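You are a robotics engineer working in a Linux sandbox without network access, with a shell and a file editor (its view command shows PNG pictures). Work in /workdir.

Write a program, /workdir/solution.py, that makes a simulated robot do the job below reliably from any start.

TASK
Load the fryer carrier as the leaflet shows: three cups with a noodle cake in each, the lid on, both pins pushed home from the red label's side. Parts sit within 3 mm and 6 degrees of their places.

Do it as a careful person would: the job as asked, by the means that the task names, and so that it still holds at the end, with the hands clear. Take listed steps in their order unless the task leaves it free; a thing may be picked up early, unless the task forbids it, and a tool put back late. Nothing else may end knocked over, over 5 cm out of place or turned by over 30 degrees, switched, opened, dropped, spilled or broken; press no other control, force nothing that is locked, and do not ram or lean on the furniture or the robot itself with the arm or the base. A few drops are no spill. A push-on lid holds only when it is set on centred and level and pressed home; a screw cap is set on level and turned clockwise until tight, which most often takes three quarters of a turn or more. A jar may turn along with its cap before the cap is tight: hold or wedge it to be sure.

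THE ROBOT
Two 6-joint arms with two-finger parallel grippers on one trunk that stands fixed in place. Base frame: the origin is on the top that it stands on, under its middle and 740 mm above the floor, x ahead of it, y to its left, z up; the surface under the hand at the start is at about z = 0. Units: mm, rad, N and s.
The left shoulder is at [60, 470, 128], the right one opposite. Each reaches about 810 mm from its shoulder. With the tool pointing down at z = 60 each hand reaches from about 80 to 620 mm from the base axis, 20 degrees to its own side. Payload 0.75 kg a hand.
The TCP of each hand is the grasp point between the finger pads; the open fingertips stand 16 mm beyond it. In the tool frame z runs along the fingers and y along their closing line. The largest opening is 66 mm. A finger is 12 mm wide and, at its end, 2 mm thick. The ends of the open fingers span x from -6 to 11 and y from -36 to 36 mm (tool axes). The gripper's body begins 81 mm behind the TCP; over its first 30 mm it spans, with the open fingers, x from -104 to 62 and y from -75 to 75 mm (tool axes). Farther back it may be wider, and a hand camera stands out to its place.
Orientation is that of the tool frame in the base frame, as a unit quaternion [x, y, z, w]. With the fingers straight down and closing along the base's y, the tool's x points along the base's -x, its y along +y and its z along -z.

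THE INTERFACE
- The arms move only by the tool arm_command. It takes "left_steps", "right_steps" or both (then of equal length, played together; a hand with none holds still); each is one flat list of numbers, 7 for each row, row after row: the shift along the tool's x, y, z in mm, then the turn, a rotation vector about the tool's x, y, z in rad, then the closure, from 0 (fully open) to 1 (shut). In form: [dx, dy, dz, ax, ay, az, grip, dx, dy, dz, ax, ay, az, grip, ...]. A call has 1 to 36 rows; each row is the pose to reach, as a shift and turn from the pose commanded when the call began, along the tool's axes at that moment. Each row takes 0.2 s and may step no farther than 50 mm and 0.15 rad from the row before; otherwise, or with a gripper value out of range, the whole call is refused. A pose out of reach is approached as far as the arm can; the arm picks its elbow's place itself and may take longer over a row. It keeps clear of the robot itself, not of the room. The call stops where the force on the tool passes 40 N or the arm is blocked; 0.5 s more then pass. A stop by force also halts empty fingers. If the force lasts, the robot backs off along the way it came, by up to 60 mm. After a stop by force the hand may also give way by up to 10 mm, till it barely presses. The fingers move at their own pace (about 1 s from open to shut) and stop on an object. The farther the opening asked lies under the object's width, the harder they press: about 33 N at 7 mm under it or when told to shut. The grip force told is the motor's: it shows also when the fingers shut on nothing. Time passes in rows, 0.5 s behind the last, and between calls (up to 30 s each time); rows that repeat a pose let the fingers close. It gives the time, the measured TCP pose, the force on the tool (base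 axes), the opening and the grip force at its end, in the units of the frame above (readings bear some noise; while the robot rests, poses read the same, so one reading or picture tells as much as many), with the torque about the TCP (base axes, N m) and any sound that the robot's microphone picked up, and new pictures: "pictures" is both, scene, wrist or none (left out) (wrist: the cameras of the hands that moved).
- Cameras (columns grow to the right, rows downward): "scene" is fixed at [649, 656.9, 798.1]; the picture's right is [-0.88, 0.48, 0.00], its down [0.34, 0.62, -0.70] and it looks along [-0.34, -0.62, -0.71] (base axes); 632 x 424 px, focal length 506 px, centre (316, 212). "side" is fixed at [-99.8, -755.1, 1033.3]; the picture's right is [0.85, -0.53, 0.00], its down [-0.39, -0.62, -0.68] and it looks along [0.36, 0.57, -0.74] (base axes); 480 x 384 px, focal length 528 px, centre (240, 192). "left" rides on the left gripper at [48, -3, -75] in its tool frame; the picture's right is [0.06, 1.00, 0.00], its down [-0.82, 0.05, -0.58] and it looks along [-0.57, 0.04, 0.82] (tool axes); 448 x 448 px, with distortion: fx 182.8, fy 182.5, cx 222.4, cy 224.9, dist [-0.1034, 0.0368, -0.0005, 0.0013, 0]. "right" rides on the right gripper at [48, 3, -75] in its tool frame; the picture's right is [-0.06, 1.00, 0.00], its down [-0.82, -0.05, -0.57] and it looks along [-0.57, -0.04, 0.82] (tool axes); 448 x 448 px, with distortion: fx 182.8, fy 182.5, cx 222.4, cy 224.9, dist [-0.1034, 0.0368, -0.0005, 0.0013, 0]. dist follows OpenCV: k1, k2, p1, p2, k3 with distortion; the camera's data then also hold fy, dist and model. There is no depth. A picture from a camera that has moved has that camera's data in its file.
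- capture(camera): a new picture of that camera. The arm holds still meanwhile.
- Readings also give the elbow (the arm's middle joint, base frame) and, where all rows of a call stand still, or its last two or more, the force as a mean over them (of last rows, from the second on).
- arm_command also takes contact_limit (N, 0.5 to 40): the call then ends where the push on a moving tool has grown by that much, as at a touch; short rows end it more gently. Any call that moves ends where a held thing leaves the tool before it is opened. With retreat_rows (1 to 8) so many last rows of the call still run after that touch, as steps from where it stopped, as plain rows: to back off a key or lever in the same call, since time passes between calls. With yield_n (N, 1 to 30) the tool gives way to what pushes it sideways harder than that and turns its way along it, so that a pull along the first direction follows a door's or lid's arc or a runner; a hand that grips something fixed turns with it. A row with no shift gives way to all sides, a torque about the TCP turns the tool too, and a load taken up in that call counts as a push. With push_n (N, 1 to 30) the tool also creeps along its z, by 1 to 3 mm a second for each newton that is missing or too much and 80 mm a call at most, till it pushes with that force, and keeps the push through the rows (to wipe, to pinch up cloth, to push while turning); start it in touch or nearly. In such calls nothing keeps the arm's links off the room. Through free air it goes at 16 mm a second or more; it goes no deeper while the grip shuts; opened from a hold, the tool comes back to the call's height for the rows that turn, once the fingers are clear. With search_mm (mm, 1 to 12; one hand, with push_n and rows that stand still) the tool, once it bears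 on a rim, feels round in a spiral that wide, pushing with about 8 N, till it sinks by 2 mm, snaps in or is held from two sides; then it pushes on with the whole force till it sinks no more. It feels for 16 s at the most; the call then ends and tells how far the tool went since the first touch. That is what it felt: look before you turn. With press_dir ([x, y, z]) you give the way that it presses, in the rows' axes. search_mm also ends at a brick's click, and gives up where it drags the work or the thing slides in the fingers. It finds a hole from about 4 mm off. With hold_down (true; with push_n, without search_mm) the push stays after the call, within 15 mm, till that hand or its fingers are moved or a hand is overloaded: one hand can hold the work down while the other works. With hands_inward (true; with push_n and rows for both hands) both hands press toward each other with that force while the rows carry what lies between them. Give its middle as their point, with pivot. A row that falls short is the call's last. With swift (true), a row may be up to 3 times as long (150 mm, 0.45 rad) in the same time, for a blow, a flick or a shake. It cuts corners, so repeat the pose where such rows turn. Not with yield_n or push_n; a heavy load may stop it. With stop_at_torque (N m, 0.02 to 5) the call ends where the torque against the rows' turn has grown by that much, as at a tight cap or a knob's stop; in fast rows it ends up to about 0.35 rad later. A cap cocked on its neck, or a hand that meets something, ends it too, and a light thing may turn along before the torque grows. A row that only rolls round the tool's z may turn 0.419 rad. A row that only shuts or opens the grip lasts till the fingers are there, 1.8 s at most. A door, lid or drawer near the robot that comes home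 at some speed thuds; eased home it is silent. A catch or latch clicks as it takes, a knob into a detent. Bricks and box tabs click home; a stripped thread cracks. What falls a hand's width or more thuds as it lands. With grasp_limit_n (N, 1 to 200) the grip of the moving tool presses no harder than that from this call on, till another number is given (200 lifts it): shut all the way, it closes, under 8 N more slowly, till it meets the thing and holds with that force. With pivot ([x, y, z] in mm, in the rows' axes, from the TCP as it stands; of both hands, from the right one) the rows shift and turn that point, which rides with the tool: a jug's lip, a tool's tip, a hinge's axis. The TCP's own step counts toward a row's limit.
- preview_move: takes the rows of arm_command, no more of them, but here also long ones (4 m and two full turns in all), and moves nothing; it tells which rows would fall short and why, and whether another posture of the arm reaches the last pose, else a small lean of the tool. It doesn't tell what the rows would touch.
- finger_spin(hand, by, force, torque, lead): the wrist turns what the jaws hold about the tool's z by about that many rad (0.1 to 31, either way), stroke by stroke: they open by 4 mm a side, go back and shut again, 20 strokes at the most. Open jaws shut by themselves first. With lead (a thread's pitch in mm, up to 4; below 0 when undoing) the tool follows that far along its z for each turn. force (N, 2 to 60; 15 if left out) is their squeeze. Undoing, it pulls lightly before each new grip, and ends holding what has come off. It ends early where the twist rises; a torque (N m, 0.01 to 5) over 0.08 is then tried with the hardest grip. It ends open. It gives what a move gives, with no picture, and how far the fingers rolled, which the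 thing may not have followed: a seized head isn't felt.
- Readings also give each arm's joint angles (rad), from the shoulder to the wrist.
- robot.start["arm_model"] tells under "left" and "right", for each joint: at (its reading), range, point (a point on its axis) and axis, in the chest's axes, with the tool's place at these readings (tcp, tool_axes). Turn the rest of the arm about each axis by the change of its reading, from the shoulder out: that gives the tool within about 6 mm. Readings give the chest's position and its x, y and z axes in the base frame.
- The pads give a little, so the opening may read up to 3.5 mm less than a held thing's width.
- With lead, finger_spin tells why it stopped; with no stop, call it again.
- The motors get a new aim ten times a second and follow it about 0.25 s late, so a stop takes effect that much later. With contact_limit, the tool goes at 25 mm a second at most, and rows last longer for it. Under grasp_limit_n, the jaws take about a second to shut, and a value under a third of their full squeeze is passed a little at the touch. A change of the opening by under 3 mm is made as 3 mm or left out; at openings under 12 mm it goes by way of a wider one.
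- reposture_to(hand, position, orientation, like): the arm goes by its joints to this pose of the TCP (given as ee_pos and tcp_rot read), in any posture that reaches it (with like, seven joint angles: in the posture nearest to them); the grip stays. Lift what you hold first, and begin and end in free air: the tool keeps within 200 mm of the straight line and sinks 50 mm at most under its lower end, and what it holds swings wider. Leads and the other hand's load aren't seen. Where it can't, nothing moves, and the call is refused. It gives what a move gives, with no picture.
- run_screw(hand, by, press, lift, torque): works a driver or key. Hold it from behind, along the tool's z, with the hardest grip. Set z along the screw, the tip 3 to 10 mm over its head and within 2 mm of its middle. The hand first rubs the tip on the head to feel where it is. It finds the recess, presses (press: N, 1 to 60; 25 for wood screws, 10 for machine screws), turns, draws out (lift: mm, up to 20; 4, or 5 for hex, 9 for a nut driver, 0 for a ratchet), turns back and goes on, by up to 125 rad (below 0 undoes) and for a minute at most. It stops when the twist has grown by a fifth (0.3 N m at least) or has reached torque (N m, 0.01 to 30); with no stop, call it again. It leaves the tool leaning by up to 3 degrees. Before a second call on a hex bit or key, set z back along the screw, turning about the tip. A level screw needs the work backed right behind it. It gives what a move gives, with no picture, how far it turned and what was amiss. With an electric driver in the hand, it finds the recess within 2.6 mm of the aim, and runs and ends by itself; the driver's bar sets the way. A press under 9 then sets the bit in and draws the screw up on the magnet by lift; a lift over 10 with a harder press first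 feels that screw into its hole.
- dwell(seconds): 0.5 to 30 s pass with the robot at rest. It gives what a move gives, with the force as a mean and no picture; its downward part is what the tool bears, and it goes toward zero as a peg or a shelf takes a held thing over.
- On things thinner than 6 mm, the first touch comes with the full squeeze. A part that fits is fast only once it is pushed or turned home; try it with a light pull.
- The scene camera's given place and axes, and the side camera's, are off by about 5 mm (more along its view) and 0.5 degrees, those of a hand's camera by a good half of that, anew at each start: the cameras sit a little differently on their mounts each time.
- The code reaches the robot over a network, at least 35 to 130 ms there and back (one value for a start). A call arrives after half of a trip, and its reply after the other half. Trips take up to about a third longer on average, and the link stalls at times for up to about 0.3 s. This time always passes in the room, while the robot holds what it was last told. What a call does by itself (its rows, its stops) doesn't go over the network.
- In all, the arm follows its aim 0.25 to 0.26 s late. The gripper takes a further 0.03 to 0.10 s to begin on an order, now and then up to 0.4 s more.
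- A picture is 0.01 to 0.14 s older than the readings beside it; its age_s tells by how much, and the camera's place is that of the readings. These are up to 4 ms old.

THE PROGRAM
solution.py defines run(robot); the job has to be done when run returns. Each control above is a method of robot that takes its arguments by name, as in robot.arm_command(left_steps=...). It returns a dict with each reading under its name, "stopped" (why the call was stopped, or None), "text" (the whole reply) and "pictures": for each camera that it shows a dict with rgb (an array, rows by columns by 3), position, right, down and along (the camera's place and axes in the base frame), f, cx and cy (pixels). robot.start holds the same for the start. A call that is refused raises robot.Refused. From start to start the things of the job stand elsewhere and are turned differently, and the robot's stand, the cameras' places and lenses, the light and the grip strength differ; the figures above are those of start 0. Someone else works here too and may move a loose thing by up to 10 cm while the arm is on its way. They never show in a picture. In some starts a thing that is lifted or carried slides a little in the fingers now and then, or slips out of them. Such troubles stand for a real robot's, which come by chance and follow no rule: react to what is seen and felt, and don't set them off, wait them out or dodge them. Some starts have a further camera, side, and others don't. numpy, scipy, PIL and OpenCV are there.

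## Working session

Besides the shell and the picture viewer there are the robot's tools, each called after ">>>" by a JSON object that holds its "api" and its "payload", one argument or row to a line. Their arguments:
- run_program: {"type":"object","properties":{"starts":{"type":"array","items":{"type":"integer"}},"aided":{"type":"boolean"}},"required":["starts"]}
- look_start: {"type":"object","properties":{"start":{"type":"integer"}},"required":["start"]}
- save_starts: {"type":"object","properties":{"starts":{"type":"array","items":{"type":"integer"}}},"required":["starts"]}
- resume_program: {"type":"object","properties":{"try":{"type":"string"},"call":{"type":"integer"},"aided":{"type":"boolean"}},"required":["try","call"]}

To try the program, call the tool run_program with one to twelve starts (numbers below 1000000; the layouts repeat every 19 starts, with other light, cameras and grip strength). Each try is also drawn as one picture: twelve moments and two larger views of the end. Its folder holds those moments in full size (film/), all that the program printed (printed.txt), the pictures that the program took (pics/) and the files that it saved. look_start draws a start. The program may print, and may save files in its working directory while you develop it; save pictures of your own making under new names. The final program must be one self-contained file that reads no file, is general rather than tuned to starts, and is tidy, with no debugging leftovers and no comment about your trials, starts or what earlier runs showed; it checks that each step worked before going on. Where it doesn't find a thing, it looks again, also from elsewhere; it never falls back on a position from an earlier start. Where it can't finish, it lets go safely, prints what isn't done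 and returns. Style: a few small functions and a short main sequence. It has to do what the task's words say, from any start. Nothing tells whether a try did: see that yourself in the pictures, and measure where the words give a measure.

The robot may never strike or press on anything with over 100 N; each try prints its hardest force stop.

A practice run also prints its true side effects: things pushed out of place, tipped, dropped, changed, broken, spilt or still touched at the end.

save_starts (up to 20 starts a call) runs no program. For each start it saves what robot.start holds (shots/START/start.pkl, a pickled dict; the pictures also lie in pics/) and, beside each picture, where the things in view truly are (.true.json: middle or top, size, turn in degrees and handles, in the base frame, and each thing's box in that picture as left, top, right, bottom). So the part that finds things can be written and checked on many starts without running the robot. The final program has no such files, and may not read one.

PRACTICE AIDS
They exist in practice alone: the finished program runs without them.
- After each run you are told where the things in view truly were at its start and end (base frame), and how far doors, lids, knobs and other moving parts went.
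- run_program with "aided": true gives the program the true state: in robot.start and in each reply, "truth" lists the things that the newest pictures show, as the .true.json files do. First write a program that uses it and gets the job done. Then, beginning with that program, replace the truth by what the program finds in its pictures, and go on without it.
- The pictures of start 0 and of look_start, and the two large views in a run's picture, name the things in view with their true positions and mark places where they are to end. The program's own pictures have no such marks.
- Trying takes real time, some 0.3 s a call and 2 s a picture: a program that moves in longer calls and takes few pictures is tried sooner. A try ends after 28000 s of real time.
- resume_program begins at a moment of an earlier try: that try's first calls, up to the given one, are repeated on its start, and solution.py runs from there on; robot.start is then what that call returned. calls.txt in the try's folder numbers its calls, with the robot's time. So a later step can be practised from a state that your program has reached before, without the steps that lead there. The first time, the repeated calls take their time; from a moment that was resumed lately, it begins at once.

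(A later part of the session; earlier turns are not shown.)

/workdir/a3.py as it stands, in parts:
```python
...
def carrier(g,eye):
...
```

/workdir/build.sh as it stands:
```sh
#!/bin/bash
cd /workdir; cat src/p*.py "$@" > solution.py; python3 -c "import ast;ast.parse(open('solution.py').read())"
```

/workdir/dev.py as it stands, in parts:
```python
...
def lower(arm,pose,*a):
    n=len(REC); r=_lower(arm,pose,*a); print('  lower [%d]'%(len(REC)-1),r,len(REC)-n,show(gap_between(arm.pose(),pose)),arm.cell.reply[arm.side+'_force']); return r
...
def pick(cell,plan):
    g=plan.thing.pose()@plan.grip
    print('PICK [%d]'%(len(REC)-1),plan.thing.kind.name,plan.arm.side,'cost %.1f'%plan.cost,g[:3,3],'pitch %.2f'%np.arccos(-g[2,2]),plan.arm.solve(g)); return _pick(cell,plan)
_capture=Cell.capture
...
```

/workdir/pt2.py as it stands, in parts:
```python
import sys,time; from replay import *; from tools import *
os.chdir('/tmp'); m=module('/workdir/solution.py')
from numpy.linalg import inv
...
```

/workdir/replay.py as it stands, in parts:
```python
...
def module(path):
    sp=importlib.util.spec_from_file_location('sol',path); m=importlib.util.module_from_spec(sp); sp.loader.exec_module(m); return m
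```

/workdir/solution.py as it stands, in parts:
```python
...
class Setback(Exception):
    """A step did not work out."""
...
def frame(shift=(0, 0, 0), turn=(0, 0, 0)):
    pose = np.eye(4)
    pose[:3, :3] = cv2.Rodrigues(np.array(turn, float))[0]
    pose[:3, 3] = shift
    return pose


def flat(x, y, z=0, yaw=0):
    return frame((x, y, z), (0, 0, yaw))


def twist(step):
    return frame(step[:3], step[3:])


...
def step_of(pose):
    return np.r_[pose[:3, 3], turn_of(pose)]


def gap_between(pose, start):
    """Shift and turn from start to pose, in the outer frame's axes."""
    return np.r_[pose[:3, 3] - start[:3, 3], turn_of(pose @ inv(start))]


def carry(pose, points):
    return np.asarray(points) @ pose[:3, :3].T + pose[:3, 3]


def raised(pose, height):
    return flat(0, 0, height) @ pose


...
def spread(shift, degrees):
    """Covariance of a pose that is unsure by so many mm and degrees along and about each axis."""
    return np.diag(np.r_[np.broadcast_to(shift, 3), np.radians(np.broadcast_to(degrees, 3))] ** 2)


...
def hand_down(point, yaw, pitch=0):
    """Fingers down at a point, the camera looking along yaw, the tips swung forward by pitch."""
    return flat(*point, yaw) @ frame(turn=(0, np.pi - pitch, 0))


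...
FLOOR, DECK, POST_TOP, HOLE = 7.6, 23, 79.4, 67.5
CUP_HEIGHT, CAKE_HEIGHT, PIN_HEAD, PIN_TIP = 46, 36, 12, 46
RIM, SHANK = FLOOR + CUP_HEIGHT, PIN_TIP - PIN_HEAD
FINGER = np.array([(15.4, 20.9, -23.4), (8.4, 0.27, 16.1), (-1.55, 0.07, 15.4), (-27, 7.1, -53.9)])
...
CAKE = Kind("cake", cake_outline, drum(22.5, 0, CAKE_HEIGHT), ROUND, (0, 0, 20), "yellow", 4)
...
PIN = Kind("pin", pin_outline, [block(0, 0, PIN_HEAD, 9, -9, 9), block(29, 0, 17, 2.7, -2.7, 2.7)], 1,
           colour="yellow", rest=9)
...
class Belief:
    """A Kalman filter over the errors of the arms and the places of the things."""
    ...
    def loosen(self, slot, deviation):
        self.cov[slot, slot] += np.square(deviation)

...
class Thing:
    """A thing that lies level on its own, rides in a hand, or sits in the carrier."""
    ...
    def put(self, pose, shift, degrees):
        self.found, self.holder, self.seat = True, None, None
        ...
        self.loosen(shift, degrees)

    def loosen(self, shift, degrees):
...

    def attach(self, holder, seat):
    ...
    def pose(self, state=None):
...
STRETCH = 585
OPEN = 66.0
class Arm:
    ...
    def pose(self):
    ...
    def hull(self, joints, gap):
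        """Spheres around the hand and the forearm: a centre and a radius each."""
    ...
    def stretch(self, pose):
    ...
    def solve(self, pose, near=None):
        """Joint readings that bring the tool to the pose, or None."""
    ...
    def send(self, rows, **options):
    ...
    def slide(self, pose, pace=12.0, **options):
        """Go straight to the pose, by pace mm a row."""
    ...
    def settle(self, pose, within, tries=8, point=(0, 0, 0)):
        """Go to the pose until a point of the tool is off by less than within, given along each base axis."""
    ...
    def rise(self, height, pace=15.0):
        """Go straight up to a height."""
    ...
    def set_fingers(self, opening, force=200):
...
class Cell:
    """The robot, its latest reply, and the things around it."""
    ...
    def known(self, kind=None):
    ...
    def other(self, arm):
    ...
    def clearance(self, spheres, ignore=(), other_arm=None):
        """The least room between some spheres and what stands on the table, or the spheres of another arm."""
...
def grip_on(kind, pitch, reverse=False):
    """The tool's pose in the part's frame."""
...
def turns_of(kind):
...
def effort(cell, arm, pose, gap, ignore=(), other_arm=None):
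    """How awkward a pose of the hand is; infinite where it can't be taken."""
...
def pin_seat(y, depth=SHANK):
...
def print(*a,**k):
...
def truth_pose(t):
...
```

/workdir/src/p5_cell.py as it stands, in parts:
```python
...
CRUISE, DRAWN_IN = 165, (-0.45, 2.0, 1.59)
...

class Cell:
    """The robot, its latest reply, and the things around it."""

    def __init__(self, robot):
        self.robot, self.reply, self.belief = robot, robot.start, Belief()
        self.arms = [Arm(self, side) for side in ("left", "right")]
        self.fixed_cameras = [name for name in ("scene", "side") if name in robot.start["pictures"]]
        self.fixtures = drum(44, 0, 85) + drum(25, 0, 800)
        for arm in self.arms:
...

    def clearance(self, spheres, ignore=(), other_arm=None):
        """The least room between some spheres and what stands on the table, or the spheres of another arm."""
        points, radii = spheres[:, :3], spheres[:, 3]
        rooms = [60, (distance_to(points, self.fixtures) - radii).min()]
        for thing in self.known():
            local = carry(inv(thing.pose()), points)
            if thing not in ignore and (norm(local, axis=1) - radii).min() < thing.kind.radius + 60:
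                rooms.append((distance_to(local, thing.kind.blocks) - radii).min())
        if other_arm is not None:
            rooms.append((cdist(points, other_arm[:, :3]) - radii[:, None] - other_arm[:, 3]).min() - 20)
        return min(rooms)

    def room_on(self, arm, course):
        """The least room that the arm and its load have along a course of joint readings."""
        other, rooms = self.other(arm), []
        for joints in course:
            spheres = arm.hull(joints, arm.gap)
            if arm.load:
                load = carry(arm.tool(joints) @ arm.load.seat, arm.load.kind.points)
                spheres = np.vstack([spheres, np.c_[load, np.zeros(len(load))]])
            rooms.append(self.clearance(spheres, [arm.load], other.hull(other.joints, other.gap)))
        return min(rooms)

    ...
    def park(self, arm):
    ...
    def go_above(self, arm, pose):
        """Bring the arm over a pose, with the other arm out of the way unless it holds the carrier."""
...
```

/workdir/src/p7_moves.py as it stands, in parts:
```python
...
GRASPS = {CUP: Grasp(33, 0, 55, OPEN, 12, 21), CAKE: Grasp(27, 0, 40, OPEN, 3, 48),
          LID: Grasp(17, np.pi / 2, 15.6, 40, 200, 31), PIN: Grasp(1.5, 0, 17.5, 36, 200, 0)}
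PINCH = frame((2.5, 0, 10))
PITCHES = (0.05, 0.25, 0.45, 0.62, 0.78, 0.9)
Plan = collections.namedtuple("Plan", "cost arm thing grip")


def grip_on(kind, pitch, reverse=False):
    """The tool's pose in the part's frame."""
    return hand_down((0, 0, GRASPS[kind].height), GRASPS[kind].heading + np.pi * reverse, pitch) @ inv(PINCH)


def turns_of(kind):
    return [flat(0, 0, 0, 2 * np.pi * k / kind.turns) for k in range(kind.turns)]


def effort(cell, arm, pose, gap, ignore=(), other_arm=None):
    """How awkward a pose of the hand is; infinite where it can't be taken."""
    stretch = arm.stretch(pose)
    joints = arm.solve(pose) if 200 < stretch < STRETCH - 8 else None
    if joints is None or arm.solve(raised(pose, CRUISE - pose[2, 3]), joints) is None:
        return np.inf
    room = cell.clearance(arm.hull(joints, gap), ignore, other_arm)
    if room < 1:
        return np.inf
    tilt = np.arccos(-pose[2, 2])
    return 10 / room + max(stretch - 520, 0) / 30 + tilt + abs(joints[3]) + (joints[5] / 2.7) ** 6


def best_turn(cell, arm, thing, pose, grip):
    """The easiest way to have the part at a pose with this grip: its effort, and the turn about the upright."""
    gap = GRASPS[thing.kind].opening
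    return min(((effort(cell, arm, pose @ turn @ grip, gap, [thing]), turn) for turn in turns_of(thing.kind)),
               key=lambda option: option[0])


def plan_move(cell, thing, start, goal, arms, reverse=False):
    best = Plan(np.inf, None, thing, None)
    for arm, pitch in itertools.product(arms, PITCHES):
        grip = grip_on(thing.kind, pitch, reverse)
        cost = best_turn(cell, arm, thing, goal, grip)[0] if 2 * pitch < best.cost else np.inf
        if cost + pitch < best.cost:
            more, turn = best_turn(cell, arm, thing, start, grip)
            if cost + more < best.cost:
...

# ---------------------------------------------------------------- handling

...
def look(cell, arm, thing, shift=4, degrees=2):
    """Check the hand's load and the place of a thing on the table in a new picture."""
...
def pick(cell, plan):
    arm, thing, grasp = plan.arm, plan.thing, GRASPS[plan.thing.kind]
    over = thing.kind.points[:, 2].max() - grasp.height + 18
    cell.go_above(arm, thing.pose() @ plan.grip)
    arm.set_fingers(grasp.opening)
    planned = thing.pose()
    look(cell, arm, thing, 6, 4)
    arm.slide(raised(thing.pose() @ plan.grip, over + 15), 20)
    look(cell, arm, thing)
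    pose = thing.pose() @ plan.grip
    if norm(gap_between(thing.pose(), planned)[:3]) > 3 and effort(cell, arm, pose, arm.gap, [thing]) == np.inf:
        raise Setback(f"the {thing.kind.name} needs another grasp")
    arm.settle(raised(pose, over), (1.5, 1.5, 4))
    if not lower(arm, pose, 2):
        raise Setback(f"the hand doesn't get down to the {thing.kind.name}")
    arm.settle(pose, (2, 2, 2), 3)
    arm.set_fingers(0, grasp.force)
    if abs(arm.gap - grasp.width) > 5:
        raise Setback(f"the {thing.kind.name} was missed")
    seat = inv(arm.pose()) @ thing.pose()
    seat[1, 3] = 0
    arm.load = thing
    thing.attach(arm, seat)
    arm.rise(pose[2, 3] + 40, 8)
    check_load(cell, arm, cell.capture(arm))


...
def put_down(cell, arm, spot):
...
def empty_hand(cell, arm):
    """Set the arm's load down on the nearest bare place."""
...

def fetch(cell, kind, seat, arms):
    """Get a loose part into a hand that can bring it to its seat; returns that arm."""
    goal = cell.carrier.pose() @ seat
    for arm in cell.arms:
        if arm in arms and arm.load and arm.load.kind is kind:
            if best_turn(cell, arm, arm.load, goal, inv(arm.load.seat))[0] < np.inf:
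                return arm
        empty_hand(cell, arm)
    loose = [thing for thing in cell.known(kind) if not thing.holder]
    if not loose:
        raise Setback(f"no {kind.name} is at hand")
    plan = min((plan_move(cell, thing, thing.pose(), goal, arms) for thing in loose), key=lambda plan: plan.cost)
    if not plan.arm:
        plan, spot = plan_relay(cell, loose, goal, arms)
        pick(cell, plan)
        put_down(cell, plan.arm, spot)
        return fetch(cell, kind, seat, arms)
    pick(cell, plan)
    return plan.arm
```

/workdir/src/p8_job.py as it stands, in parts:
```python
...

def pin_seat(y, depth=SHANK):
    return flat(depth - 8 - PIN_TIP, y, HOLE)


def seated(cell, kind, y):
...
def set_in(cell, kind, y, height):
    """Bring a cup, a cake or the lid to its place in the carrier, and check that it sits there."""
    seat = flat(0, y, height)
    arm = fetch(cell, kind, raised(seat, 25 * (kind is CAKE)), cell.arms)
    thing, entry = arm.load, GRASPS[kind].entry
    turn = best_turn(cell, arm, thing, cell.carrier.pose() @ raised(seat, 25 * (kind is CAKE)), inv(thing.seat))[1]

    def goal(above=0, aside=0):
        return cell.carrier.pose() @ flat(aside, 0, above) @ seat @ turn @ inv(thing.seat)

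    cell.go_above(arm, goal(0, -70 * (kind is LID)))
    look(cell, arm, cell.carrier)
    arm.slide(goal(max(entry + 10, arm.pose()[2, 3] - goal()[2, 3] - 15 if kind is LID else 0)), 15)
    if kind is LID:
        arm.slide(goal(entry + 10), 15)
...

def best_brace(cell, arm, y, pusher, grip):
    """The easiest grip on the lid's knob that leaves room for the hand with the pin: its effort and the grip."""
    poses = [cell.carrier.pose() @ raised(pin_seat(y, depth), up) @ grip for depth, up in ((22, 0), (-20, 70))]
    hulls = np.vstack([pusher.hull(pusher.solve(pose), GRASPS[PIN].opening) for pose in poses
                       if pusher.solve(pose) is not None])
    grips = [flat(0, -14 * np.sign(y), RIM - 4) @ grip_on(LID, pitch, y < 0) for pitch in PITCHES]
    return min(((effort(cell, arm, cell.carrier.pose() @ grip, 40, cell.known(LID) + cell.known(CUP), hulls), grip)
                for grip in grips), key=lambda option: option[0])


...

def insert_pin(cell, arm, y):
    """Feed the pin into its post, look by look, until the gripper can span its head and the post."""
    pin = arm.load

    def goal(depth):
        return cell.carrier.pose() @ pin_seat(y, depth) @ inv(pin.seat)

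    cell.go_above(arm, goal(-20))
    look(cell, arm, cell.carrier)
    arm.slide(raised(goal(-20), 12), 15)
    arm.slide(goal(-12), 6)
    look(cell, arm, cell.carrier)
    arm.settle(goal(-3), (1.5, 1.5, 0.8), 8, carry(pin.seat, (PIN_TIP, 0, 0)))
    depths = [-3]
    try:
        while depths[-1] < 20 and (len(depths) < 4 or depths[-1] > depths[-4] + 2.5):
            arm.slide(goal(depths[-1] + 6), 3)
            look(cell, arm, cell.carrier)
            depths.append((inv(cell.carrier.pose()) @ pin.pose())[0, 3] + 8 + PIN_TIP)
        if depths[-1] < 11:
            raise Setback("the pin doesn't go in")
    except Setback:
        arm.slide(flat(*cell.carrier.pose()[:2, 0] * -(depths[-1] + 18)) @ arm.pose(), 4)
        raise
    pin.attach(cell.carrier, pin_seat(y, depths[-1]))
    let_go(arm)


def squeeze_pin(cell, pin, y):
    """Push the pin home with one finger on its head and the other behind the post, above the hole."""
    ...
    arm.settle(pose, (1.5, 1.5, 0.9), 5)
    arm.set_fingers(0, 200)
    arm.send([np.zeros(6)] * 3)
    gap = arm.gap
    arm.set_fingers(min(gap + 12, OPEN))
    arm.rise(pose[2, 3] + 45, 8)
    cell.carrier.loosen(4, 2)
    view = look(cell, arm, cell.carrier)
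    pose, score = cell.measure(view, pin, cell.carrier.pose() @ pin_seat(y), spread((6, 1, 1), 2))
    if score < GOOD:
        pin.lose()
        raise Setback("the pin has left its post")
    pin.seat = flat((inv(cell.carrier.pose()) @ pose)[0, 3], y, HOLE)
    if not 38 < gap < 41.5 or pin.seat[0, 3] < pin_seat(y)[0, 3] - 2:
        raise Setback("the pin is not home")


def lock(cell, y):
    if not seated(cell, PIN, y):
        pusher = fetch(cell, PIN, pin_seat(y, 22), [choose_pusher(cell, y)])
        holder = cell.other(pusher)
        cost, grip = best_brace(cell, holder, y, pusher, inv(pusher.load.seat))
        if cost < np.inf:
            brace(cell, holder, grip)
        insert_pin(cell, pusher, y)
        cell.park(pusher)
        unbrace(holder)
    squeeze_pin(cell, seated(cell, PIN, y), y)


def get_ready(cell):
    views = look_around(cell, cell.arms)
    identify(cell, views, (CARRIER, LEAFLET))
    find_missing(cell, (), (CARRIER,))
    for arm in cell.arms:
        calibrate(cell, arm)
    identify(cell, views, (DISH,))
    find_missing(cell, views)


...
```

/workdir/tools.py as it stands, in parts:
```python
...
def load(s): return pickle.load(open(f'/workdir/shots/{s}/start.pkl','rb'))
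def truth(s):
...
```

```bash
cd /workdir && cat > pt3.py <<'E'
import sys,time,itertools; from replay import *; from tools import *
os.chdir('/tmp'); m=module('/workdir/solution.py')
from numpy.linalg import inv
from scipy.spatial.distance import cdist
for s in map(int,sys.argv[1:]):
    class Rb: start=load(s)
    cell=m.Cell(Rb); t0=time.time()
    for t in truth(s):
        k,p=m.truth_pose(t); f=[x for x in cell.things if x.kind is k and not x.found]
        if f: f[0].put(p,1,1)
    C=cell.carrier.pose()
    if s==7:
        arm=cell.arms[0]
        for pitch in m.PITCHES:
            for turn in m.turns_of(m.LID):
                g=cell.lid.pose()@turn@m.grip_on(m.LID,pitch); j=arm.solve(g)
                print(pitch,'%.0f'%arm.stretch(g),j,None if j is None else cell.clearance(arm.hull(j,40),[cell.lid]))
    for c,y in zip(cell.known(m.CUP),m.WELLS): c.attach(cell.carrier,m.flat(0,y,m.FLOOR))
    for c,y in zip(cell.known(m.CAKE),m.WELLS): c.attach(cell.carrier,m.flat(0,y,m.FLOOR+3))
    cell.lid.attach(cell.carrier,m.flat(0,0,m.RIM))
    B={}
    for arm in cell.arms:
        B[arm]=[]
        for pt,h,p in itertools.product(((0,-42,4),(0,42,4),(0,0,31),(0,-75,4),(0,75,4)),np.arange(12)*np.pi/6,(.2,.45,.65,.85)):
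            g=m.hand_down((pt[0],pt[1],m.RIM+pt[2]),h,p)@inv(m.frame(m.FINGER[1]*(1,0,1)))
            e=m.effort(cell,arm,C@m.raised(g,8),0)
            if e<np.inf: B[arm].append((e,pt,round(np.degrees(h)),p,arm.hull(arm.solve(C@g),0)))
    for y in m.POSTS:
        opts=[]
        for arm,pitch,roll in itertools.product(cell.arms,(-.45,-.25,.05,.25,.45,.62,.75),(0,-.25,.25)):
            grip=m.frame(turn=(roll,0,0))@m.grip_on(m.PIN,pitch)
            poses=[C@m.raised(m.pin_seat(y,d),u)@grip for d,u in((22,0),(-15,0),(-15,70))]
            e=max(m.effort(cell,arm,p,30) for p in poses)
            if e==np.inf: continue
            h=np.vstack([arm.hull(arm.solve(p),30) for p in poses]); best=(np.inf,)
            for b in B[cell.other(arm)]:
                if b[0]+abs(b[1][1]-y)/80>best[0]: continue
                room=(cdist(h[:,:3],b[4][:,:3])-h[:,3:]-b[4][:,3]).min()-15
                if room>1:
                    c=b[0]+abs(b[1][1]-y)/80+10/room
                    if c<best[0]: best=(c,*b[1:4],round(room))
            opts.append((e+best[0]+4*abs(roll),arm.side,pitch,roll,round(e,1),best))
        opts.sort(key=lambda o:o[0])
        print(s,y,len(opts),sum(o[0]<np.inf for o in opts),[np.round(x,1) if isinstance(x,float) else x for x in opts[0][:5]],[float(np.round(x,2)) if isinstance(x,float) else x for x in opts[0][5]] if opts else None,'%.0fs'%(time.time()-t0),flush=True)
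E
(python3 pt3.py 0 1 2 3 4 5 6 7 8 > /tmp/a.txt 2>&1 &  python3 pt3.py 9 10 11 12 13 14 15 16 17 18 > /tmp/b.txt 2>&1; wait; cat /tmp/a.txt /tmp/b.txt | sed 's/np.float64//g')
```

```text
0 -112 30 21 [(6.1), 'right', (0.0), 0, (1.9)] [4.27, (0, 75, 4), 0, 0.2, 22] 9s
0 112 21 21 [(6.1), 'left', (0.0), 0, (1.9)] [4.27, (0, -75, 4), 0, 0.2, 22] 12s
1 -112 32 13 [(7.3), 'right', (0.6), 0, (3.0)] [4.23, (0, 75, 4), 0, 0.2, 22] 7s
1 112 21 21 [(6.2), 'left', (0.0), 0, (1.9)] [4.33, (0, -75, 4), 90, 0.45, 38] 8s
2 -112 18 18 [(6.9), 'left', (-0.2), 0, (2.3)] [4.57, (0, 42, 4), 240, 0.85, 26] 2s
2 112 4 1 [(9.5), 'right', (-0.4), (-0.2), (4.4)] [4.07, (0, -75, 4), 180, 0.2, 37] 2s
3 -112 24 20 [(6.1), 'right', (0.0), 0, (1.9)] [4.24, (0, 75, 4), 0, 0.2, 22] 6s
3 112 21 21 [(6.1), 'left', (0.0), 0, (1.9)] [4.25, (0, -75, 4), 0, 0.2, 22] 9s
4 -112 29 21 [(6.2), 'right', (0.0), 0, (1.9)] [4.28, (0, 75, 4), 0, 0.2, 22] 10s
4 112 21 21 [(6.1), 'left', (0.0), 0, (1.9)] [4.27, (0, -75, 4), 0, 0.2, 22] 13s
5 -112 20 20 [(6.1), 'right', (0.0), 0, (1.9)] [4.26, (0, 75, 4), 0, 0.2, 22] 5s
5 112 24 21 [(6.1), 'left', (0.0), 0, (1.9)] [4.24, (0, -75, 4), 0, 0.2, 22] 9s
6 -112 2 2 [(12.0), 'right', (0.8), (-0.2), (6.6)] [4.42, (0, 0, 31), 210, 0.85, 26] 1s
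6 112 21 17 [(7.8), 'right', (0.6), 0, (2.8)] [4.97, (0, -75, 4), 210, 0.65, 15] 5s
0.05 600 [ 0.2  0.9  0.7  0.1  1.4 -1.5] 60
0.05 602 [ 0.3  0.9  0.7 -0.1  1.4  1.7] 60
0.25 597 [ 0.2  1.   0.7  0.3  1.4 -1.6] 60
0.25 608 [ 0.3  0.9  0.7 -0.3  1.4  1.8] 60
0.45 594 [ 0.1  1.   0.7  0.5  1.4 -1.7] 60
0.45 616 [ 0.4  1.   0.7 -0.5  1.4  2. ] 60
0.62 594 [ 0.1  1.   0.7  0.6  1.4 -1.8] 60
0.62 622 [ 0.5  1.   0.7 -0.6  1.4  2.1] 60
0.78 595 [ 0.   1.   0.7  0.8  1.5 -1.9] 60
0.78 629 [ 0.5  1.   0.7 -0.8  1.5  2.2] 60
0.9 596 [-0.   1.1  0.7  0.9  1.5 -1.9] 60
0.9 634 [ 0.5  1.1  0.7 -0.9  1.5  2.3] 54.820817560733076
7 -112 33 19 [(6.2), 'right', (0.0), 0, (1.9)] [4.25, (0, 75, 4), 0, 0.2, 22] 9s
7 112 21 21 [(6.2), 'left', (0.0), 0, (1.9)] [4.32, (0, -75, 4), 90, 0.45, 38] 11s
8 -112 23 20 [(6.1), 'right', (0.0), 0, (1.9)] [4.24, (0, 75, 4), 0, 0.2, 22] 6s
8 112 21 21 [(6.1), 'left', (0.0), 0, (1.9)] [4.25, (0, -75, 4), 0, 0.2, 22] 9s
9 -112 30 16 [(6.7), 'right', (0.2), 0, (2.5)] [4.27, (0, 75, 4), 0, 0.2, 22] 7s
9 112 21 21 [(6.5), 'left', (0.0), 0, (1.9)] [4.59, (0, -42, 4), 60, 0.85, 29] 9s
10 -112 29 21 [(6.2), 'right', (0.0), 0, (1.9)] [4.28, (0, 75, 4), 0, 0.2, 22] 9s
10 112 21 21 [(6.1), 'left', (0.0), 0, (1.9)] [4.27, (0, -75, 4), 0, 0.2, 22] 12s
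11 -112 34 19 [(6.1), 'right', (0.0), 0, (1.9)] [4.24, (0, 75, 4), 0, 0.2, 22] 10s
11 112 21 21 [(6.1), 'left', (0.0), 0, (1.9)] [4.21, (0, -75, 4), 90, 0.45, 38] 12s
12 -112 31 21 [(6.2), 'right', (0.0), 0, (1.9)] [4.28, (0, 75, 4), 0, 0.2, 22] 10s
12 112 21 21 [(6.1), 'left', (0.0), 0, (1.9)] [4.26, (0, -75, 4), 0, 0.2, 22] 12s
13 -112 30 16 [(6.7), 'right', (0.2), 0, (2.4)] [4.25, (0, 75, 4), 0, 0.2, 22] 7s
13 112 21 21 [(6.3), 'left', (0.0), 0, (1.9)] [4.39, (0, -42, 4), 60, 0.85, 29] 9s
14 -112 32 20 [(6.1), 'right', (0.0), 0, (1.9)] [4.26, (0, 75, 4), 0, 0.2, 22] 9s
14 112 21 21 [(6.2), 'left', (0.0), 0, (1.9)] [4.33, (0, -75, 4), 90, 0.45, 38] 12s
15 -112 27 21 [(6.1), 'right', (0.0), 0, (1.9)] [4.27, (0, 75, 4), 0, 0.2, 22] 8s
15 112 21 21 [(6.1), 'left', (0.0), 0, (1.9)] [4.26, (0, -75, 4), 0, 0.2, 22] 11s
16 -112 2 1 [(11.9), 'right', (-0.4), (-0.2), (5.7)] [5.2, (0, 75, 4), 270, 0.45, 10] 3s
16 112 19 19 [(5.9), 'left', (0.0), 0, (1.9)] [3.99, (0, 0, 31), 90, 0.85, 21] 4s
17 -112 30 15 [(6.8), 'right', (0.2), 0, (2.6)] [4.26, (0, 75, 4), 0, 0.2, 22] 7s
17 112 21 21 [(6.3), 'left', (0.0), 0, (1.9)] [4.46, (0, -42, 4), 60, 0.85, 29] 8s
18 -112 24 20 [(6.1), 'right', (0.0), 0, (1.9)] [4.25, (0, 75, 4), 0, 0.2, 22] 6s
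18 112 21 21 [(6.2), 'left', (0.0), 0, (1.9)] [4.38, (0, -75, 4), 0, 0.2, 22] 8s
```

```bash
cd /workdir && python3 - <<'E'
import re
p=open('src/p7_moves.py').read()
a=p.index('PITCHES = '); b=p.index('# ---------------------------------------------------------------- handling')
new='''PITCHES = (0.05, 0.25, 0.45, 0.62, 0.78, 0.9)
# A way to have a part at its goal, and a plan to pick a part up for that way.
Way = collections.namedtuple("Way", "cost arm grip roll brace", defaults=(0, None))
Plan = collections.namedtuple("Plan", "cost way thing grip")


def cheapest(options):
    return min(options, key=lambda option: option[0], default=(np.inf, None))


def grip_on(kind, pitch, reverse=False):
    """The tool's pose in the part's frame."""
    return hand_down((0, 0, GRASPS[kind].height), GRASPS[kind].heading + np.pi * reverse, pitch) @ inv(PINCH)


def effort(cell, arm, pose, gap, ignore=(), lean=False):
    """How awkward a pose of the hand is; infinite where it can't be taken. With lean it may be tilted to reach."""
    stretch = arm.stretch(pose)
    joints = arm.solve(pose) if 200 < stretch < STRETCH + (25 if lean else -8) else None
    if joints is None or arm.solve(raised(pose, CRUISE - pose[2, 3]), joints) is None:
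        return np.inf
    room = cell.clearance(arm.hull(joints, gap), ignore)
    if room < 1:
        return np.inf
    strain = max(stretch - 520, 0) / 30 + max(stretch - STRETCH, 0) / 4
    return 10 / room + strain + np.arccos(-pose[2, 2]) + abs(joints[3]) + (joints[5] / 2.7) ** 6


def best_turn(cell, arm, thing, pose, grip, lean=False):
    """The easiest way to have the part at a pose with this grip: its effort, and the turn about the upright."""
    turns = [flat(0, 0, 0, 2 * np.pi * k / thing.kind.turns) for k in range(thing.kind.turns)]
    gap = GRASPS[thing.kind].opening
    return cheapest((effort(cell, arm, pose @ turn @ grip, gap, [thing], lean), turn) for turn in turns)


def ways_to(cell, thing, goal):
    grips = [grip_on(thing.kind, pitch, reverse) for pitch in PITCHES for reverse in {False, thing.kind is PIN}]
    ways = [Way(best_turn(cell, arm, thing, goal, grip)[0], arm, grip) for arm in cell.arms for grip in grips]
    return [way for way in ways if way.cost < np.inf]


def plan_pick(cell, thing, pose, ways):
    best = Plan(np.inf, None, thing, None)
    for way in sorted(ways, key=lambda way: way.cost):
        if way.cost < best.cost:
            cost, turn = best_turn(cell, way.arm, thing, pose, way.grip, lean=True)
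            best = cheapest([best, Plan(way.cost + cost, way, thing, turn @ way.grip)])
    return best


def free_spots(cell, thing):
    """Bare places for the part, first those that both arms reach best."""
    spots = sorted(itertools.product(range(70, 500, 30), range(-300, 301, 30)),
                   key=lambda spot: max(norm(spot - arm.shoulder[:2]) for arm in cell.arms))
    for (x, y), k in itertools.product(spots, range(8 // thing.kind.turns or 1)):
        pose = flat(x, y, thing.kind.rest * (thing.kind is PIN), k * np.pi / 4)
        points = carry(pose, thing.kind.points)
        if cell.clearance(np.c_[points, np.zeros(len(points))], [thing]) > 25:
            yield pose


def plan_relay(cell, things, ways):
    """A pick, and a spot to set the part down on, from which it can go one of the ways."""
    options = []
    for spot in itertools.islice(free_spots(cell, things[0]), 400):
        onward = plan_pick(cell, things[0], spot, ways).cost
        if onward < np.inf:
            there = ways_to(cell, things[0], spot)
            plan = cheapest(plan_pick(cell, thing, thing.pose(), there) for thing in things)
            options += [(plan.cost + onward, plan, spot)] if plan.way else []
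        if len(options) >= 12:
            break
    if not options:
        raise Setback(f"no way to reach the {things[0].kind.name}")
    return cheapest(options)[1:]


'''
p=p[:a]+new+p[b:]
p=p.replace("arm, thing, grasp = plan.arm, plan.thing","arm, thing, grasp = plan.way.arm, plan.thing")
p=p.replace('''    pose = thing.pose() @ plan.grip
    if norm(gap_between(thing.pose(), planned)[:3]) > 3 and effort(cell, arm, pose, arm.gap, [thing]) == np.inf:
''','''    pose = thing.pose() @ plan.grip
    if norm((thing.pose() - planned)[:3, 3]) > 3 and effort(cell, arm, pose, arm.gap, [thing], True) == np.inf:
''')
p=p.replace('''    seat = inv(arm.pose()) @ thing.pose()
    seat[1, 3] = 0
    arm.load = thing
    thing.attach(arm, seat)
''','''    arm.load = thing
    thing.attach(arm, twist(step_of(inv(arm.pose()) @ pose) * (1, 0, 1, 0, 1, 0)) @ inv(plan.grip))
''')
a=p.index('def fetch(')
p=p[:a]+'''def fetch(cell, kind, ways):
    """Get a loose part into a hand, held for one of the ways; returns that way."""
    for way in sorted(ways, key=lambda way: way.cost):
        load = way.arm.load
        if load and load.kind is kind and norm(load.seat[:3, 2] - way.grip[2, :3]) < 0.12:
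            return way
    for arm in cell.arms:
        empty_hand(cell, arm)
    loose = [thing for thing in cell.known(kind) if not thing.holder]
    if not loose or not ways:
        raise Setback(f"no {kind.name} can be brought to its place")
    plan = cheapest(plan_pick(cell, thing, thing.pose(), ways) for thing in loose)
    if plan.way:
        pick(cell, plan)
        return plan.way
    plan, spot = plan_relay(cell, loose, ways)
    pick(cell, plan)
    put_down(cell, plan.way.arm, spot)
    return fetch(cell, kind, ways)


'''
open('src/p7_moves.py','w').write(p)

p=open('src/p8_job.py').read()
p=p.replace('''    arm = fetch(cell, kind, raised(seat, 25 * (kind is CAKE)), cell.arms)
    thing, entry = arm.load, GRASPS[kind].entry
    turn = best_turn(cell, arm, thing, cell.carrier.pose() @ raised(seat, 25 * (kind is CAKE)), inv(thing.seat))[1]
''','''    lowest = cell.carrier.pose() @ raised(seat, 25 * (kind is CAKE))
    arm = fetch(cell, kind, ways_to(cell, Thing(Belief(), kind), lowest)).arm
    thing, entry = arm.load, GRASPS[kind].entry
    turn = best_turn(cell, arm, thing, lowest, inv(thing.seat))[1]
''')
a=p.index('def best_brace('); b=p.index('def insert_pin(')
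p=p[:a]+'''def braces(cell, arm, y):
    """Ways to press the shut fingers on the lid, the nearer to the post the better: cost, pose and hull."""
    tips, options = inv(frame(FINGER[1] * (1, 0, 1))), []
    points = [(0, along, RIM + (31 if abs(along) < 28 else 4)) for along in (-75, -42, -15, 15, 42, 75)]
    for point, heading, pitch in itertools.product(points, np.arange(12) * np.pi / 6, (0.2, 0.45, 0.65, 0.85)):
        grip = hand_down(point, heading, pitch) @ tips
        cost = effort(cell, arm, cell.carrier.pose() @ raised(grip, 8), 0) + abs(point[1] - y) / 35
        if cost < np.inf:
            options.append((cost, grip, arm.hull(arm.solve(cell.carrier.pose() @ grip), 0)))
    return sorted(options, key=lambda option: option[0])


def ways_to_post(cell, y):
    """Ways to feed a pin into the post while the other hand holds the carrier down."""
    ways = []
    for arm in cell.arms:
        holds = functools.cache(functools.partial(braces, cell, cell.other(arm), y))
        for pitch, roll in itertools.product((-0.45, -0.25, *PITCHES[:5]), (0, -0.25, 0.25)):
            grip = grip_on(PIN, pitch)
            poses = [cell.carrier.pose() @ raised(pin_seat(y, depth, roll), up) @ grip
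                     for depth, up in ((20, 0), (-15, 0), (-15, 70))]
            cost = max(effort(cell, arm, pose, GRASPS[PIN].opening) for pose in poses) + 6 * abs(roll)
            if cost < np.inf:
                hull, best = np.vstack([arm.hull(arm.solve(pose), GRASPS[PIN].opening) for pose in poses]), (np.inf,)
                for more, hold, other_hull in holds():
                    room = room_between(hull, other_hull) if more < best[0] else 0
                    best = cheapest([best, (more + 10 / room if room > 1 else np.inf, hold)])
                ways += [Way(cost + best[0], arm, grip, roll, best[1])] if best[0] < np.inf else []
    return ways


def brace(cell, arm, grip):
    """Hold the carrier down by pressing the shut fingers on the lid."""
    cell.go_above(arm, cell.carrier.pose() @ grip)
    look(cell, arm, cell.carrier)
    arm.set_fingers(0, 10)
    pose = cell.carrier.pose() @ grip
    arm.slide(raised(pose, 45), 15)
    arm.settle(raised(pose, 35), (3, 3, 5))
    arm.bracing = True
    lower(arm, pose, 2)
    arm.send([np.zeros(6)] * 10, push_n=25, hold_down=True, press_dir=[float(v) for v in -arm.pose()[2, :3]])
    cell.carrier.loosen(6, 1.5)


def unbrace(arm):
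    if arm.bracing:
        arm.bracing = False
        arm.rise(CRUISE - 10)
        arm.set_fingers(OPEN)


'''+p[b:]
p=p.replace('''def pin_seat(y, depth=SHANK):
    return flat(depth - 8 - PIN_TIP, y, HOLE)''','''def pin_seat(y, depth=SHANK, roll=0):
    return frame((depth - 8 - PIN_TIP, y, HOLE), (roll, 0, 0))''')
p=p.replace("def insert_pin(cell, arm, y):","def insert_pin(cell, arm, y, roll):").replace("pin_seat(y, depth) @ inv(pin.seat)","pin_seat(y, depth, roll) @ inv(pin.seat)")
p=p.replace("goal(-20)","goal(-15)").replace("arm.slide(goal(-12), 6)","arm.slide(goal(-10), 6)").replace("pin.attach(cell.carrier, pin_seat(y, depths[-1]))","pin.attach(cell.carrier, pin_seat(y, depths[-1], roll))")
p=p.replace("spread((6, 1, 1), 2))","spread((6, 1, 1), (12, 2, 2)))")
a=p.index('def lock('); b=p.index('def get_ready(')
p=p[:a]+'''def lock(cell, y):
    if not seated(cell, PIN, y):
        way = fetch(cell, PIN, ways_to_post(cell, y))
        brace(cell, cell.other(way.arm), way.brace)
        insert_pin(cell, way.arm, y, way.roll)
        cell.park(way.arm)
        unbrace(cell.other(way.arm))
    squeeze_pin(cell, seated(cell, PIN, y), y)


'''+p[b:]
open('src/p8_job.py','w').write(p)

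p=open('src/p5_cell.py').read()
p=p.replace('''    def clearance(self, spheres, ignore=(), other_arm=None):
        """The least room between some spheres and what stands on the table, or the spheres of another arm."""''','''    def clearance(self, spheres, ignore=()):
        """The least room between some spheres and what stands on the table."""''')
p=p.replace('''        if other_arm is not None:
            rooms.append((cdist(points, other_arm[:, :3]) - radii[:, None] - other_arm[:, 3]).min() - 20)
''','')
p=p.replace("rooms.append(self.clearance(spheres, [arm.load], other.hull(other.joints, other.gap)))","rooms += [self.clearance(spheres, [arm.load]), room_between(spheres, other.hull(other.joints, other.gap))]")
p=p.replace('''class Cell:''','''def room_between(spheres, others):
    """The room between two arms' hulls, less a margin."""
    return (cdist(spheres[:, :3], others[:, :3]) - spheres[:, 3:] - others[:, 3]).min() - 15


class Cell:''')
open('src/p5_cell.py','w').write(p)
d=open('dev.py').read()
d=d.replace("plan.arm.side","plan.way.arm.side").replace("plan.arm.solve","plan.way.arm.solve")
open('dev.py','w').write(d)
E
cat > plan_test.py <<'E'
import sys,time; from replay import *; from tools import *
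os.chdir('/tmp'); m=module('/workdir/solution.py')
for s in map(int,sys.argv[1:]):
    class Rb: start=load(s)
    cell=m.Cell(Rb); t0=time.time()
    for t in truth(s):
        k,p=m.truth_pose(t); f=[x for x in cell.things if x.kind is k and not x.found]
        if f: f[0].put(p,1,1)
    out=[]; C=cell.carrier.pose()
    def do(kind,ways,final):
        loose=[t for t in cell.known(kind) if not t.holder]
        if not loose or not ways: out.append('NONE'); return
        pl=m.cheapest(m.plan_pick(cell,t,t.pose(),ways) for t in loose); txt=''
        if not pl.way:
            try: pl,spot=m.plan_relay(cell,loose,ways)
            except m.Setback: out.append(kind.name+':FAIL'); return
            txt='(%s%.0f>%d,%d)'%(pl.way.arm.side[0],pl.cost,*spot[:2,3]); pl.thing.put(spot,1,1); pl=m.plan_pick(cell,pl.thing,spot,ways)
        out.append('%s:%s%s%.1f/%.1f'%(kind.name[:3],txt,pl.way.arm.side[0],pl.cost,np.arcsin(pl.way.grip[0,2]) if kind is m.PIN else np.arccos(-pl.grip[2,2]))); pl.thing.attach(cell.carrier,final); return pl
    W=lambda k,seat: m.ways_to(cell,m.Thing(m.Belief(),k),C@seat)
    for y in m.WELLS: do(m.CUP,W(m.CUP,m.flat(0,y,m.FLOOR)),m.flat(0,y,m.FLOOR))
    for y in m.WELLS: do(m.CAKE,W(m.CAKE,m.flat(0,y,m.FLOOR+28)),m.flat(0,y,m.FLOOR+3))
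    do(m.LID,W(m.LID,m.flat(0,0,m.RIM)),m.flat(0,0,m.RIM))
    for y in m.POSTS:
        pl=do(m.PIN,m.ways_to_post(cell,y),m.pin_seat(y))
        if pl: out.append('r%.2f b%d/%.1f'%(pl.way.roll,(pl.way.brace@m.frame((8,0,16)))[1,3],np.arccos(-pl.way.brace[2,2])))
    print(s,' '.join(out),'%.0fs'%(time.time()-t0),flush=True)
E
./build.sh dev.py; export OMP_NUM_THREADS=1 OPENBLAS_NUM_THREADS=1; (python3 plan_test.py 0 1 2 3 4 5 6 7 8 > /tmp/a.txt 2>&1 &  python3 plan_test.py 9 10 11 12 13 14 15 16 17 18 > /tmp/b.txt 2>&1; wait; cat /tmp/a.txt /tmp/b.txt)
```

```text
0 cup:r1.3/0.0 cup:l1.1/0.0 cup:l1.2/0.0 cak:r1.9/0.0 cak:r3.1/0.3 cak:r4.2/0.6 lid:l1.2/0.0 pin:r19.7/-0.5 r0.00 b14/0.9 pin:l8.9/0.0 r0.00 b-14/0.9 20s
1 cup:l1.2/0.0 cup:l1.2/0.0 cup:l1.2/0.0 cak:r3.0/0.5 cak:r4.3/0.8 cak:r6.2/0.9 lid:l1.2/0.0 pin:(l1>160,0)r10.3/0.0 r0.00 b14/0.9 pin:l8.7/-0.2 r0.00 b-14/0.9 15s
2 cup:l1.1/0.0 cup:l1.4/0.0 cup:l3.1/0.3 cak:l5.4/0.8 cak:l5.4/0.9 cak:r4.4/0.6 lid:l1.2/0.0 pin:l10.7/0.0 r0.00 b14/0.9 pin:(l5>220,0)r13.6/-0.5 r-0.25 b15/0.9 8s
3 cup:r1.6/0.0 cup:l1.9/0.3 cup:l1.1/0.0 cak:r2.0/0.0 cak:r3.1/0.3 cak:r4.3/0.6 lid:l2.4/0.3 pin:r9.0/0.0 r0.00 b14/0.9 pin:(l1>160,0)l8.9/0.0 r0.00 b-14/0.9 16s
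4 cup:l1.7/0.3 cup:l1.2/0.0 cup:l1.2/0.0 cak:r1.9/0.0 cak:r2.7/0.3 cak:r3.9/0.6 lid:l1.2/0.0 pin:(l1>130,0)r9.5/0.0 r0.00 b14/0.9 pin:l8.9/0.0 r0.00 b-14/0.9 22s
5 cup:r1.2/0.0 cup:l1.7/0.3 cup:l1.2/0.0 cak:r1.9/0.0 cak:r2.4/0.3 cak:r3.7/0.5 lid:l3.3/0.3 pin:r18.0/0.8 r0.00 b-15/0.9 pin:l9.2/0.0 r0.00 b-14/0.9 15s
6 cup:l2.4/0.5 cup:l1.9/0.3 cup:l1.5/0.0 cak:l3.2/0.6 cak:r3.8/0.5 cak:r3.5/0.5 lid:l2.7/0.5 pin:r13.0/0.8 r0.00 b-75/0.9 pin:r12.9/0.6 r0.00 b15/0.9 13s
7 cup:l1.3/0.0 cup:l1.1/0.0 cup:l1.2/0.0 cak:r2.7/0.3 cak:r4.0/0.5 cak:l4.5/0.6 lid:l7.5/0.3 pin:r13.1/0.8 r0.00 b-15/0.9 pin:l8.6/0.0 r0.00 b-14/0.9 19s
8 cup:r1.6/0.3 cup:l1.6/0.3 cup:l2.3/0.5 cak:r1.9/0.0 cak:r2.9/0.3 cak:r3.8/0.6 lid:l2.0/0.3 pin:r9.0/0.0 r0.00 b14/0.9 pin:(l3>130,0)l9.3/0.0 r0.00 b-14/0.9 18s
9 cup:l1.1/0.0 cup:l1.2/0.0 cup:l1.2/0.0 cak:r3.0/0.5 cak:l3.0/0.5 cak:l5.0/0.6 lid:l1.2/0.0 pin:(l1>130,0)r10.2/0.0 r0.00 b14/0.9 pin:l8.8/0.0 r0.00 b-14/0.9 18s
10 cup:l1.7/0.3 cup:l1.2/0.0 cup:l1.2/0.0 cak:r1.9/0.0 cak:r2.8/0.3 cak:r3.8/0.6 lid:l1.5/0.0 pin:r11.0/-0.2 r0.00 b14/0.9 pin:l9.4/0.0 r0.00 b-14/0.9 18s
11 cup:l1.2/0.0 cup:l1.2/0.0 cup:l1.3/0.0 cak:r2.5/0.3 cak:r3.2/0.5 cak:r5.0/0.8 lid:l1.2/0.0 pin:r9.4/0.0 r0.00 b14/0.9 pin:l8.6/0.0 r0.00 b-14/0.9 18s
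12 cup:l1.6/0.0 cup:l1.2/0.0 cup:l1.2/0.0 cak:r2.3/0.0 cak:r3.1/0.5 cak:r4.7/0.5 lid:l1.8/0.0 pin:r10.5/0.3 r0.00 b14/0.9 pin:l8.8/0.0 r0.00 b-14/0.9 20s
13 cup:l1.6/0.3 cup:l1.2/0.0 cup:l2.2/0.3 cak:r3.0/0.5 cak:r4.2/0.6 cak:r5.4/0.9 lid:l1.4/0.0 pin:r11.2/0.0 r0.00 b14/0.9 pin:l9.1/0.0 r0.00 b-14/0.9 15s
14 cup:l1.6/0.3 cup:l1.3/0.0 cup:l2.7/0.3 cak:r2.5/0.3 cak:r3.3/0.5 cak:r5.2/0.8 lid:l1.3/0.0 pin:r9.3/0.0 r0.00 b14/0.9 pin:l9.3/0.0 r0.00 b-14/0.9 19s
15 cup:l1.6/0.3 cup:l1.1/0.0 cup:l2.7/0.3 cak:r1.9/0.0 cak:r2.9/0.3 cak:r4.2/0.6 lid:l1.3/0.0 pin:r11.2/-0.5 r0.00 b14/0.9 pin:l9.9/0.0 r0.00 b-14/0.9 19s
16 cup:l1.2/0.0 cup:l1.2/0.0 cup:l1.2/0.0 cak:r2.4/0.3 cak:r3.2/0.5 cak:r5.3/0.8 lid:l1.3/0.0 NONE pin:l8.1/0.0 r0.00 b-14/0.9 9s
17 cup:l1.1/0.0 cup:l1.2/0.0 cup:l2.5/0.3 cak:r3.1/0.5 cak:r4.2/0.8 cak:l4.7/0.6 lid:l1.3/0.0 pin:r16.1/0.8 r0.00 b-15/0.9 pin:l8.8/0.0 r0.00 b-14/0.9 16s
18 cup:l2.2/0.5 cup:l1.7/0.3 cup:l2.0/0.0 cak:r2.5/0.0 cak:r3.0/0.5 cak:r4.8/0.6 lid:l2.0/0.3 pin:r9.9/0.0 r0.00 b14/0.9 pin:l8.9/0.0 r0.00 b-14/0.9 17s
```

```bash
cd /workdir && python3 - <<'E'
p=open('src/p7_moves.py').read()
a=p.index('def plan_relay('); b=p.index('# ---------------------------------------------------------------- handling')
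p=p[:a]+'''def plan_relay(cell, things, ways):
    """A spot from which a part can go one of the ways: the whole cost, the pick that brings it there, the spot."""
    options = []
    for spot in itertools.islice(free_spots(cell, things[0]), 400):
        onward = plan_pick(cell, things[0], spot, ways).cost
        if onward < np.inf:
            there = ways_to(cell, things[0], spot)
            plan = cheapest(plan_pick(cell, thing, thing.pose(), there) for thing in things)
            options.append((plan.cost + onward, plan, spot))
        if len(options) >= 16:
            break
    return cheapest(options)


'''+p[b:]
p=p.replace('''    if plan.way:
        pick(cell, plan)
        return plan.way
    plan, spot = plan_relay(cell, loose, ways)
    pick(cell, plan)
    put_down(cell, plan.way.arm, spot)
    return fetch(cell, kind, ways)
''','''    relay = plan_relay(cell, loose, ways) if plan.cost > cheapest(ways).cost + 4 else (np.inf,)
    if relay[0] + 1.5 < plan.cost:
        pick(cell, relay[1])
        put_down(cell, relay[1].way.arm, relay[2])
        return fetch(cell, kind, ways)
    if not plan.way:
        raise Setback(f"no way to reach the {kind.name}")
    pick(cell, plan)
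    return plan.way
''')
open('src/p7_moves.py','w').write(p)
E
./build.sh dev.py; rm -f resume.txt
```

```text
(no output)
```

>>> {"api": "run_program", "payload": {
  "starts": [0],
  "aided": true
}}

```text
start 0: the program ran to its end; ended at 710 s after 399 calls; force stops 0; side effects: none; picture: runs/010_start0/film.png
truly, at the start (base frame, mm): fryer carrier middle [364.0, 50.0, 43.0], turned -90.0 degrees; perforated steel cup middle [294.0, 276.0, 23.0], turned -109.0 degrees; small noodle cake middle [247.0, -193.0, 22.0], turned -97.0 degrees; perforated steel cup middle [254.0, 415.0, 23.0], turned -97.0 degrees; small noodle cake middle [302.0, -275.0, 22.0], turned -57.0 degrees; perforated steel cup middle [194.0, 26.0, 23.0], turned -5.0 degrees; small noodle cake middle [376.0, -208.0, 22.0], turned -17.0 degrees; carrier lid middle [541.0, 280.0, 16.0], turned 165.0 degrees; brass locking pin middle [188.0, 247.0, 9.0], turned -64.0 degrees; brass locking pin middle [169.0, 172.0, 9.0], turned 120.0 degrees; white cake dish middle [307.0, -237.0, 8.0], turned -97.0 degrees; leaflet middle [610.0, -162.0, 133.0], turned -87.0 degrees
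truly, at the end (base frame, mm): fryer carrier middle [360.0, 51.0, 43.0], turned -89.0 degrees; perforated steel cup middle [285.0, 119.0, 31.0], turned -170.0 degrees; small noodle cake middle [285.0, 118.0, 30.0], turned -79.0 degrees; perforated steel cup middle [286.0, 50.0, 31.0], turned -166.0 degrees; perforated steel cup middle [286.0, -18.0, 31.0], turned 72.0 degrees; small noodle cake middle [286.0, 49.0, 30.0], turned 7.0 degrees; carrier lid middle [287.0, 50.0, 70.0], turned 91.0 degrees; brass locking pin middle [284.0, -62.0, 67.0], turned -89.0 degrees; brass locking pin middle [281.0, 162.0, 67.0], turned -89.0 degrees; white cake dish middle [307.0, -237.0, 8.0], turned -97.0 degrees; leaflet middle [610.0, -162.0, 133.0], turned -87.0 degrees
```

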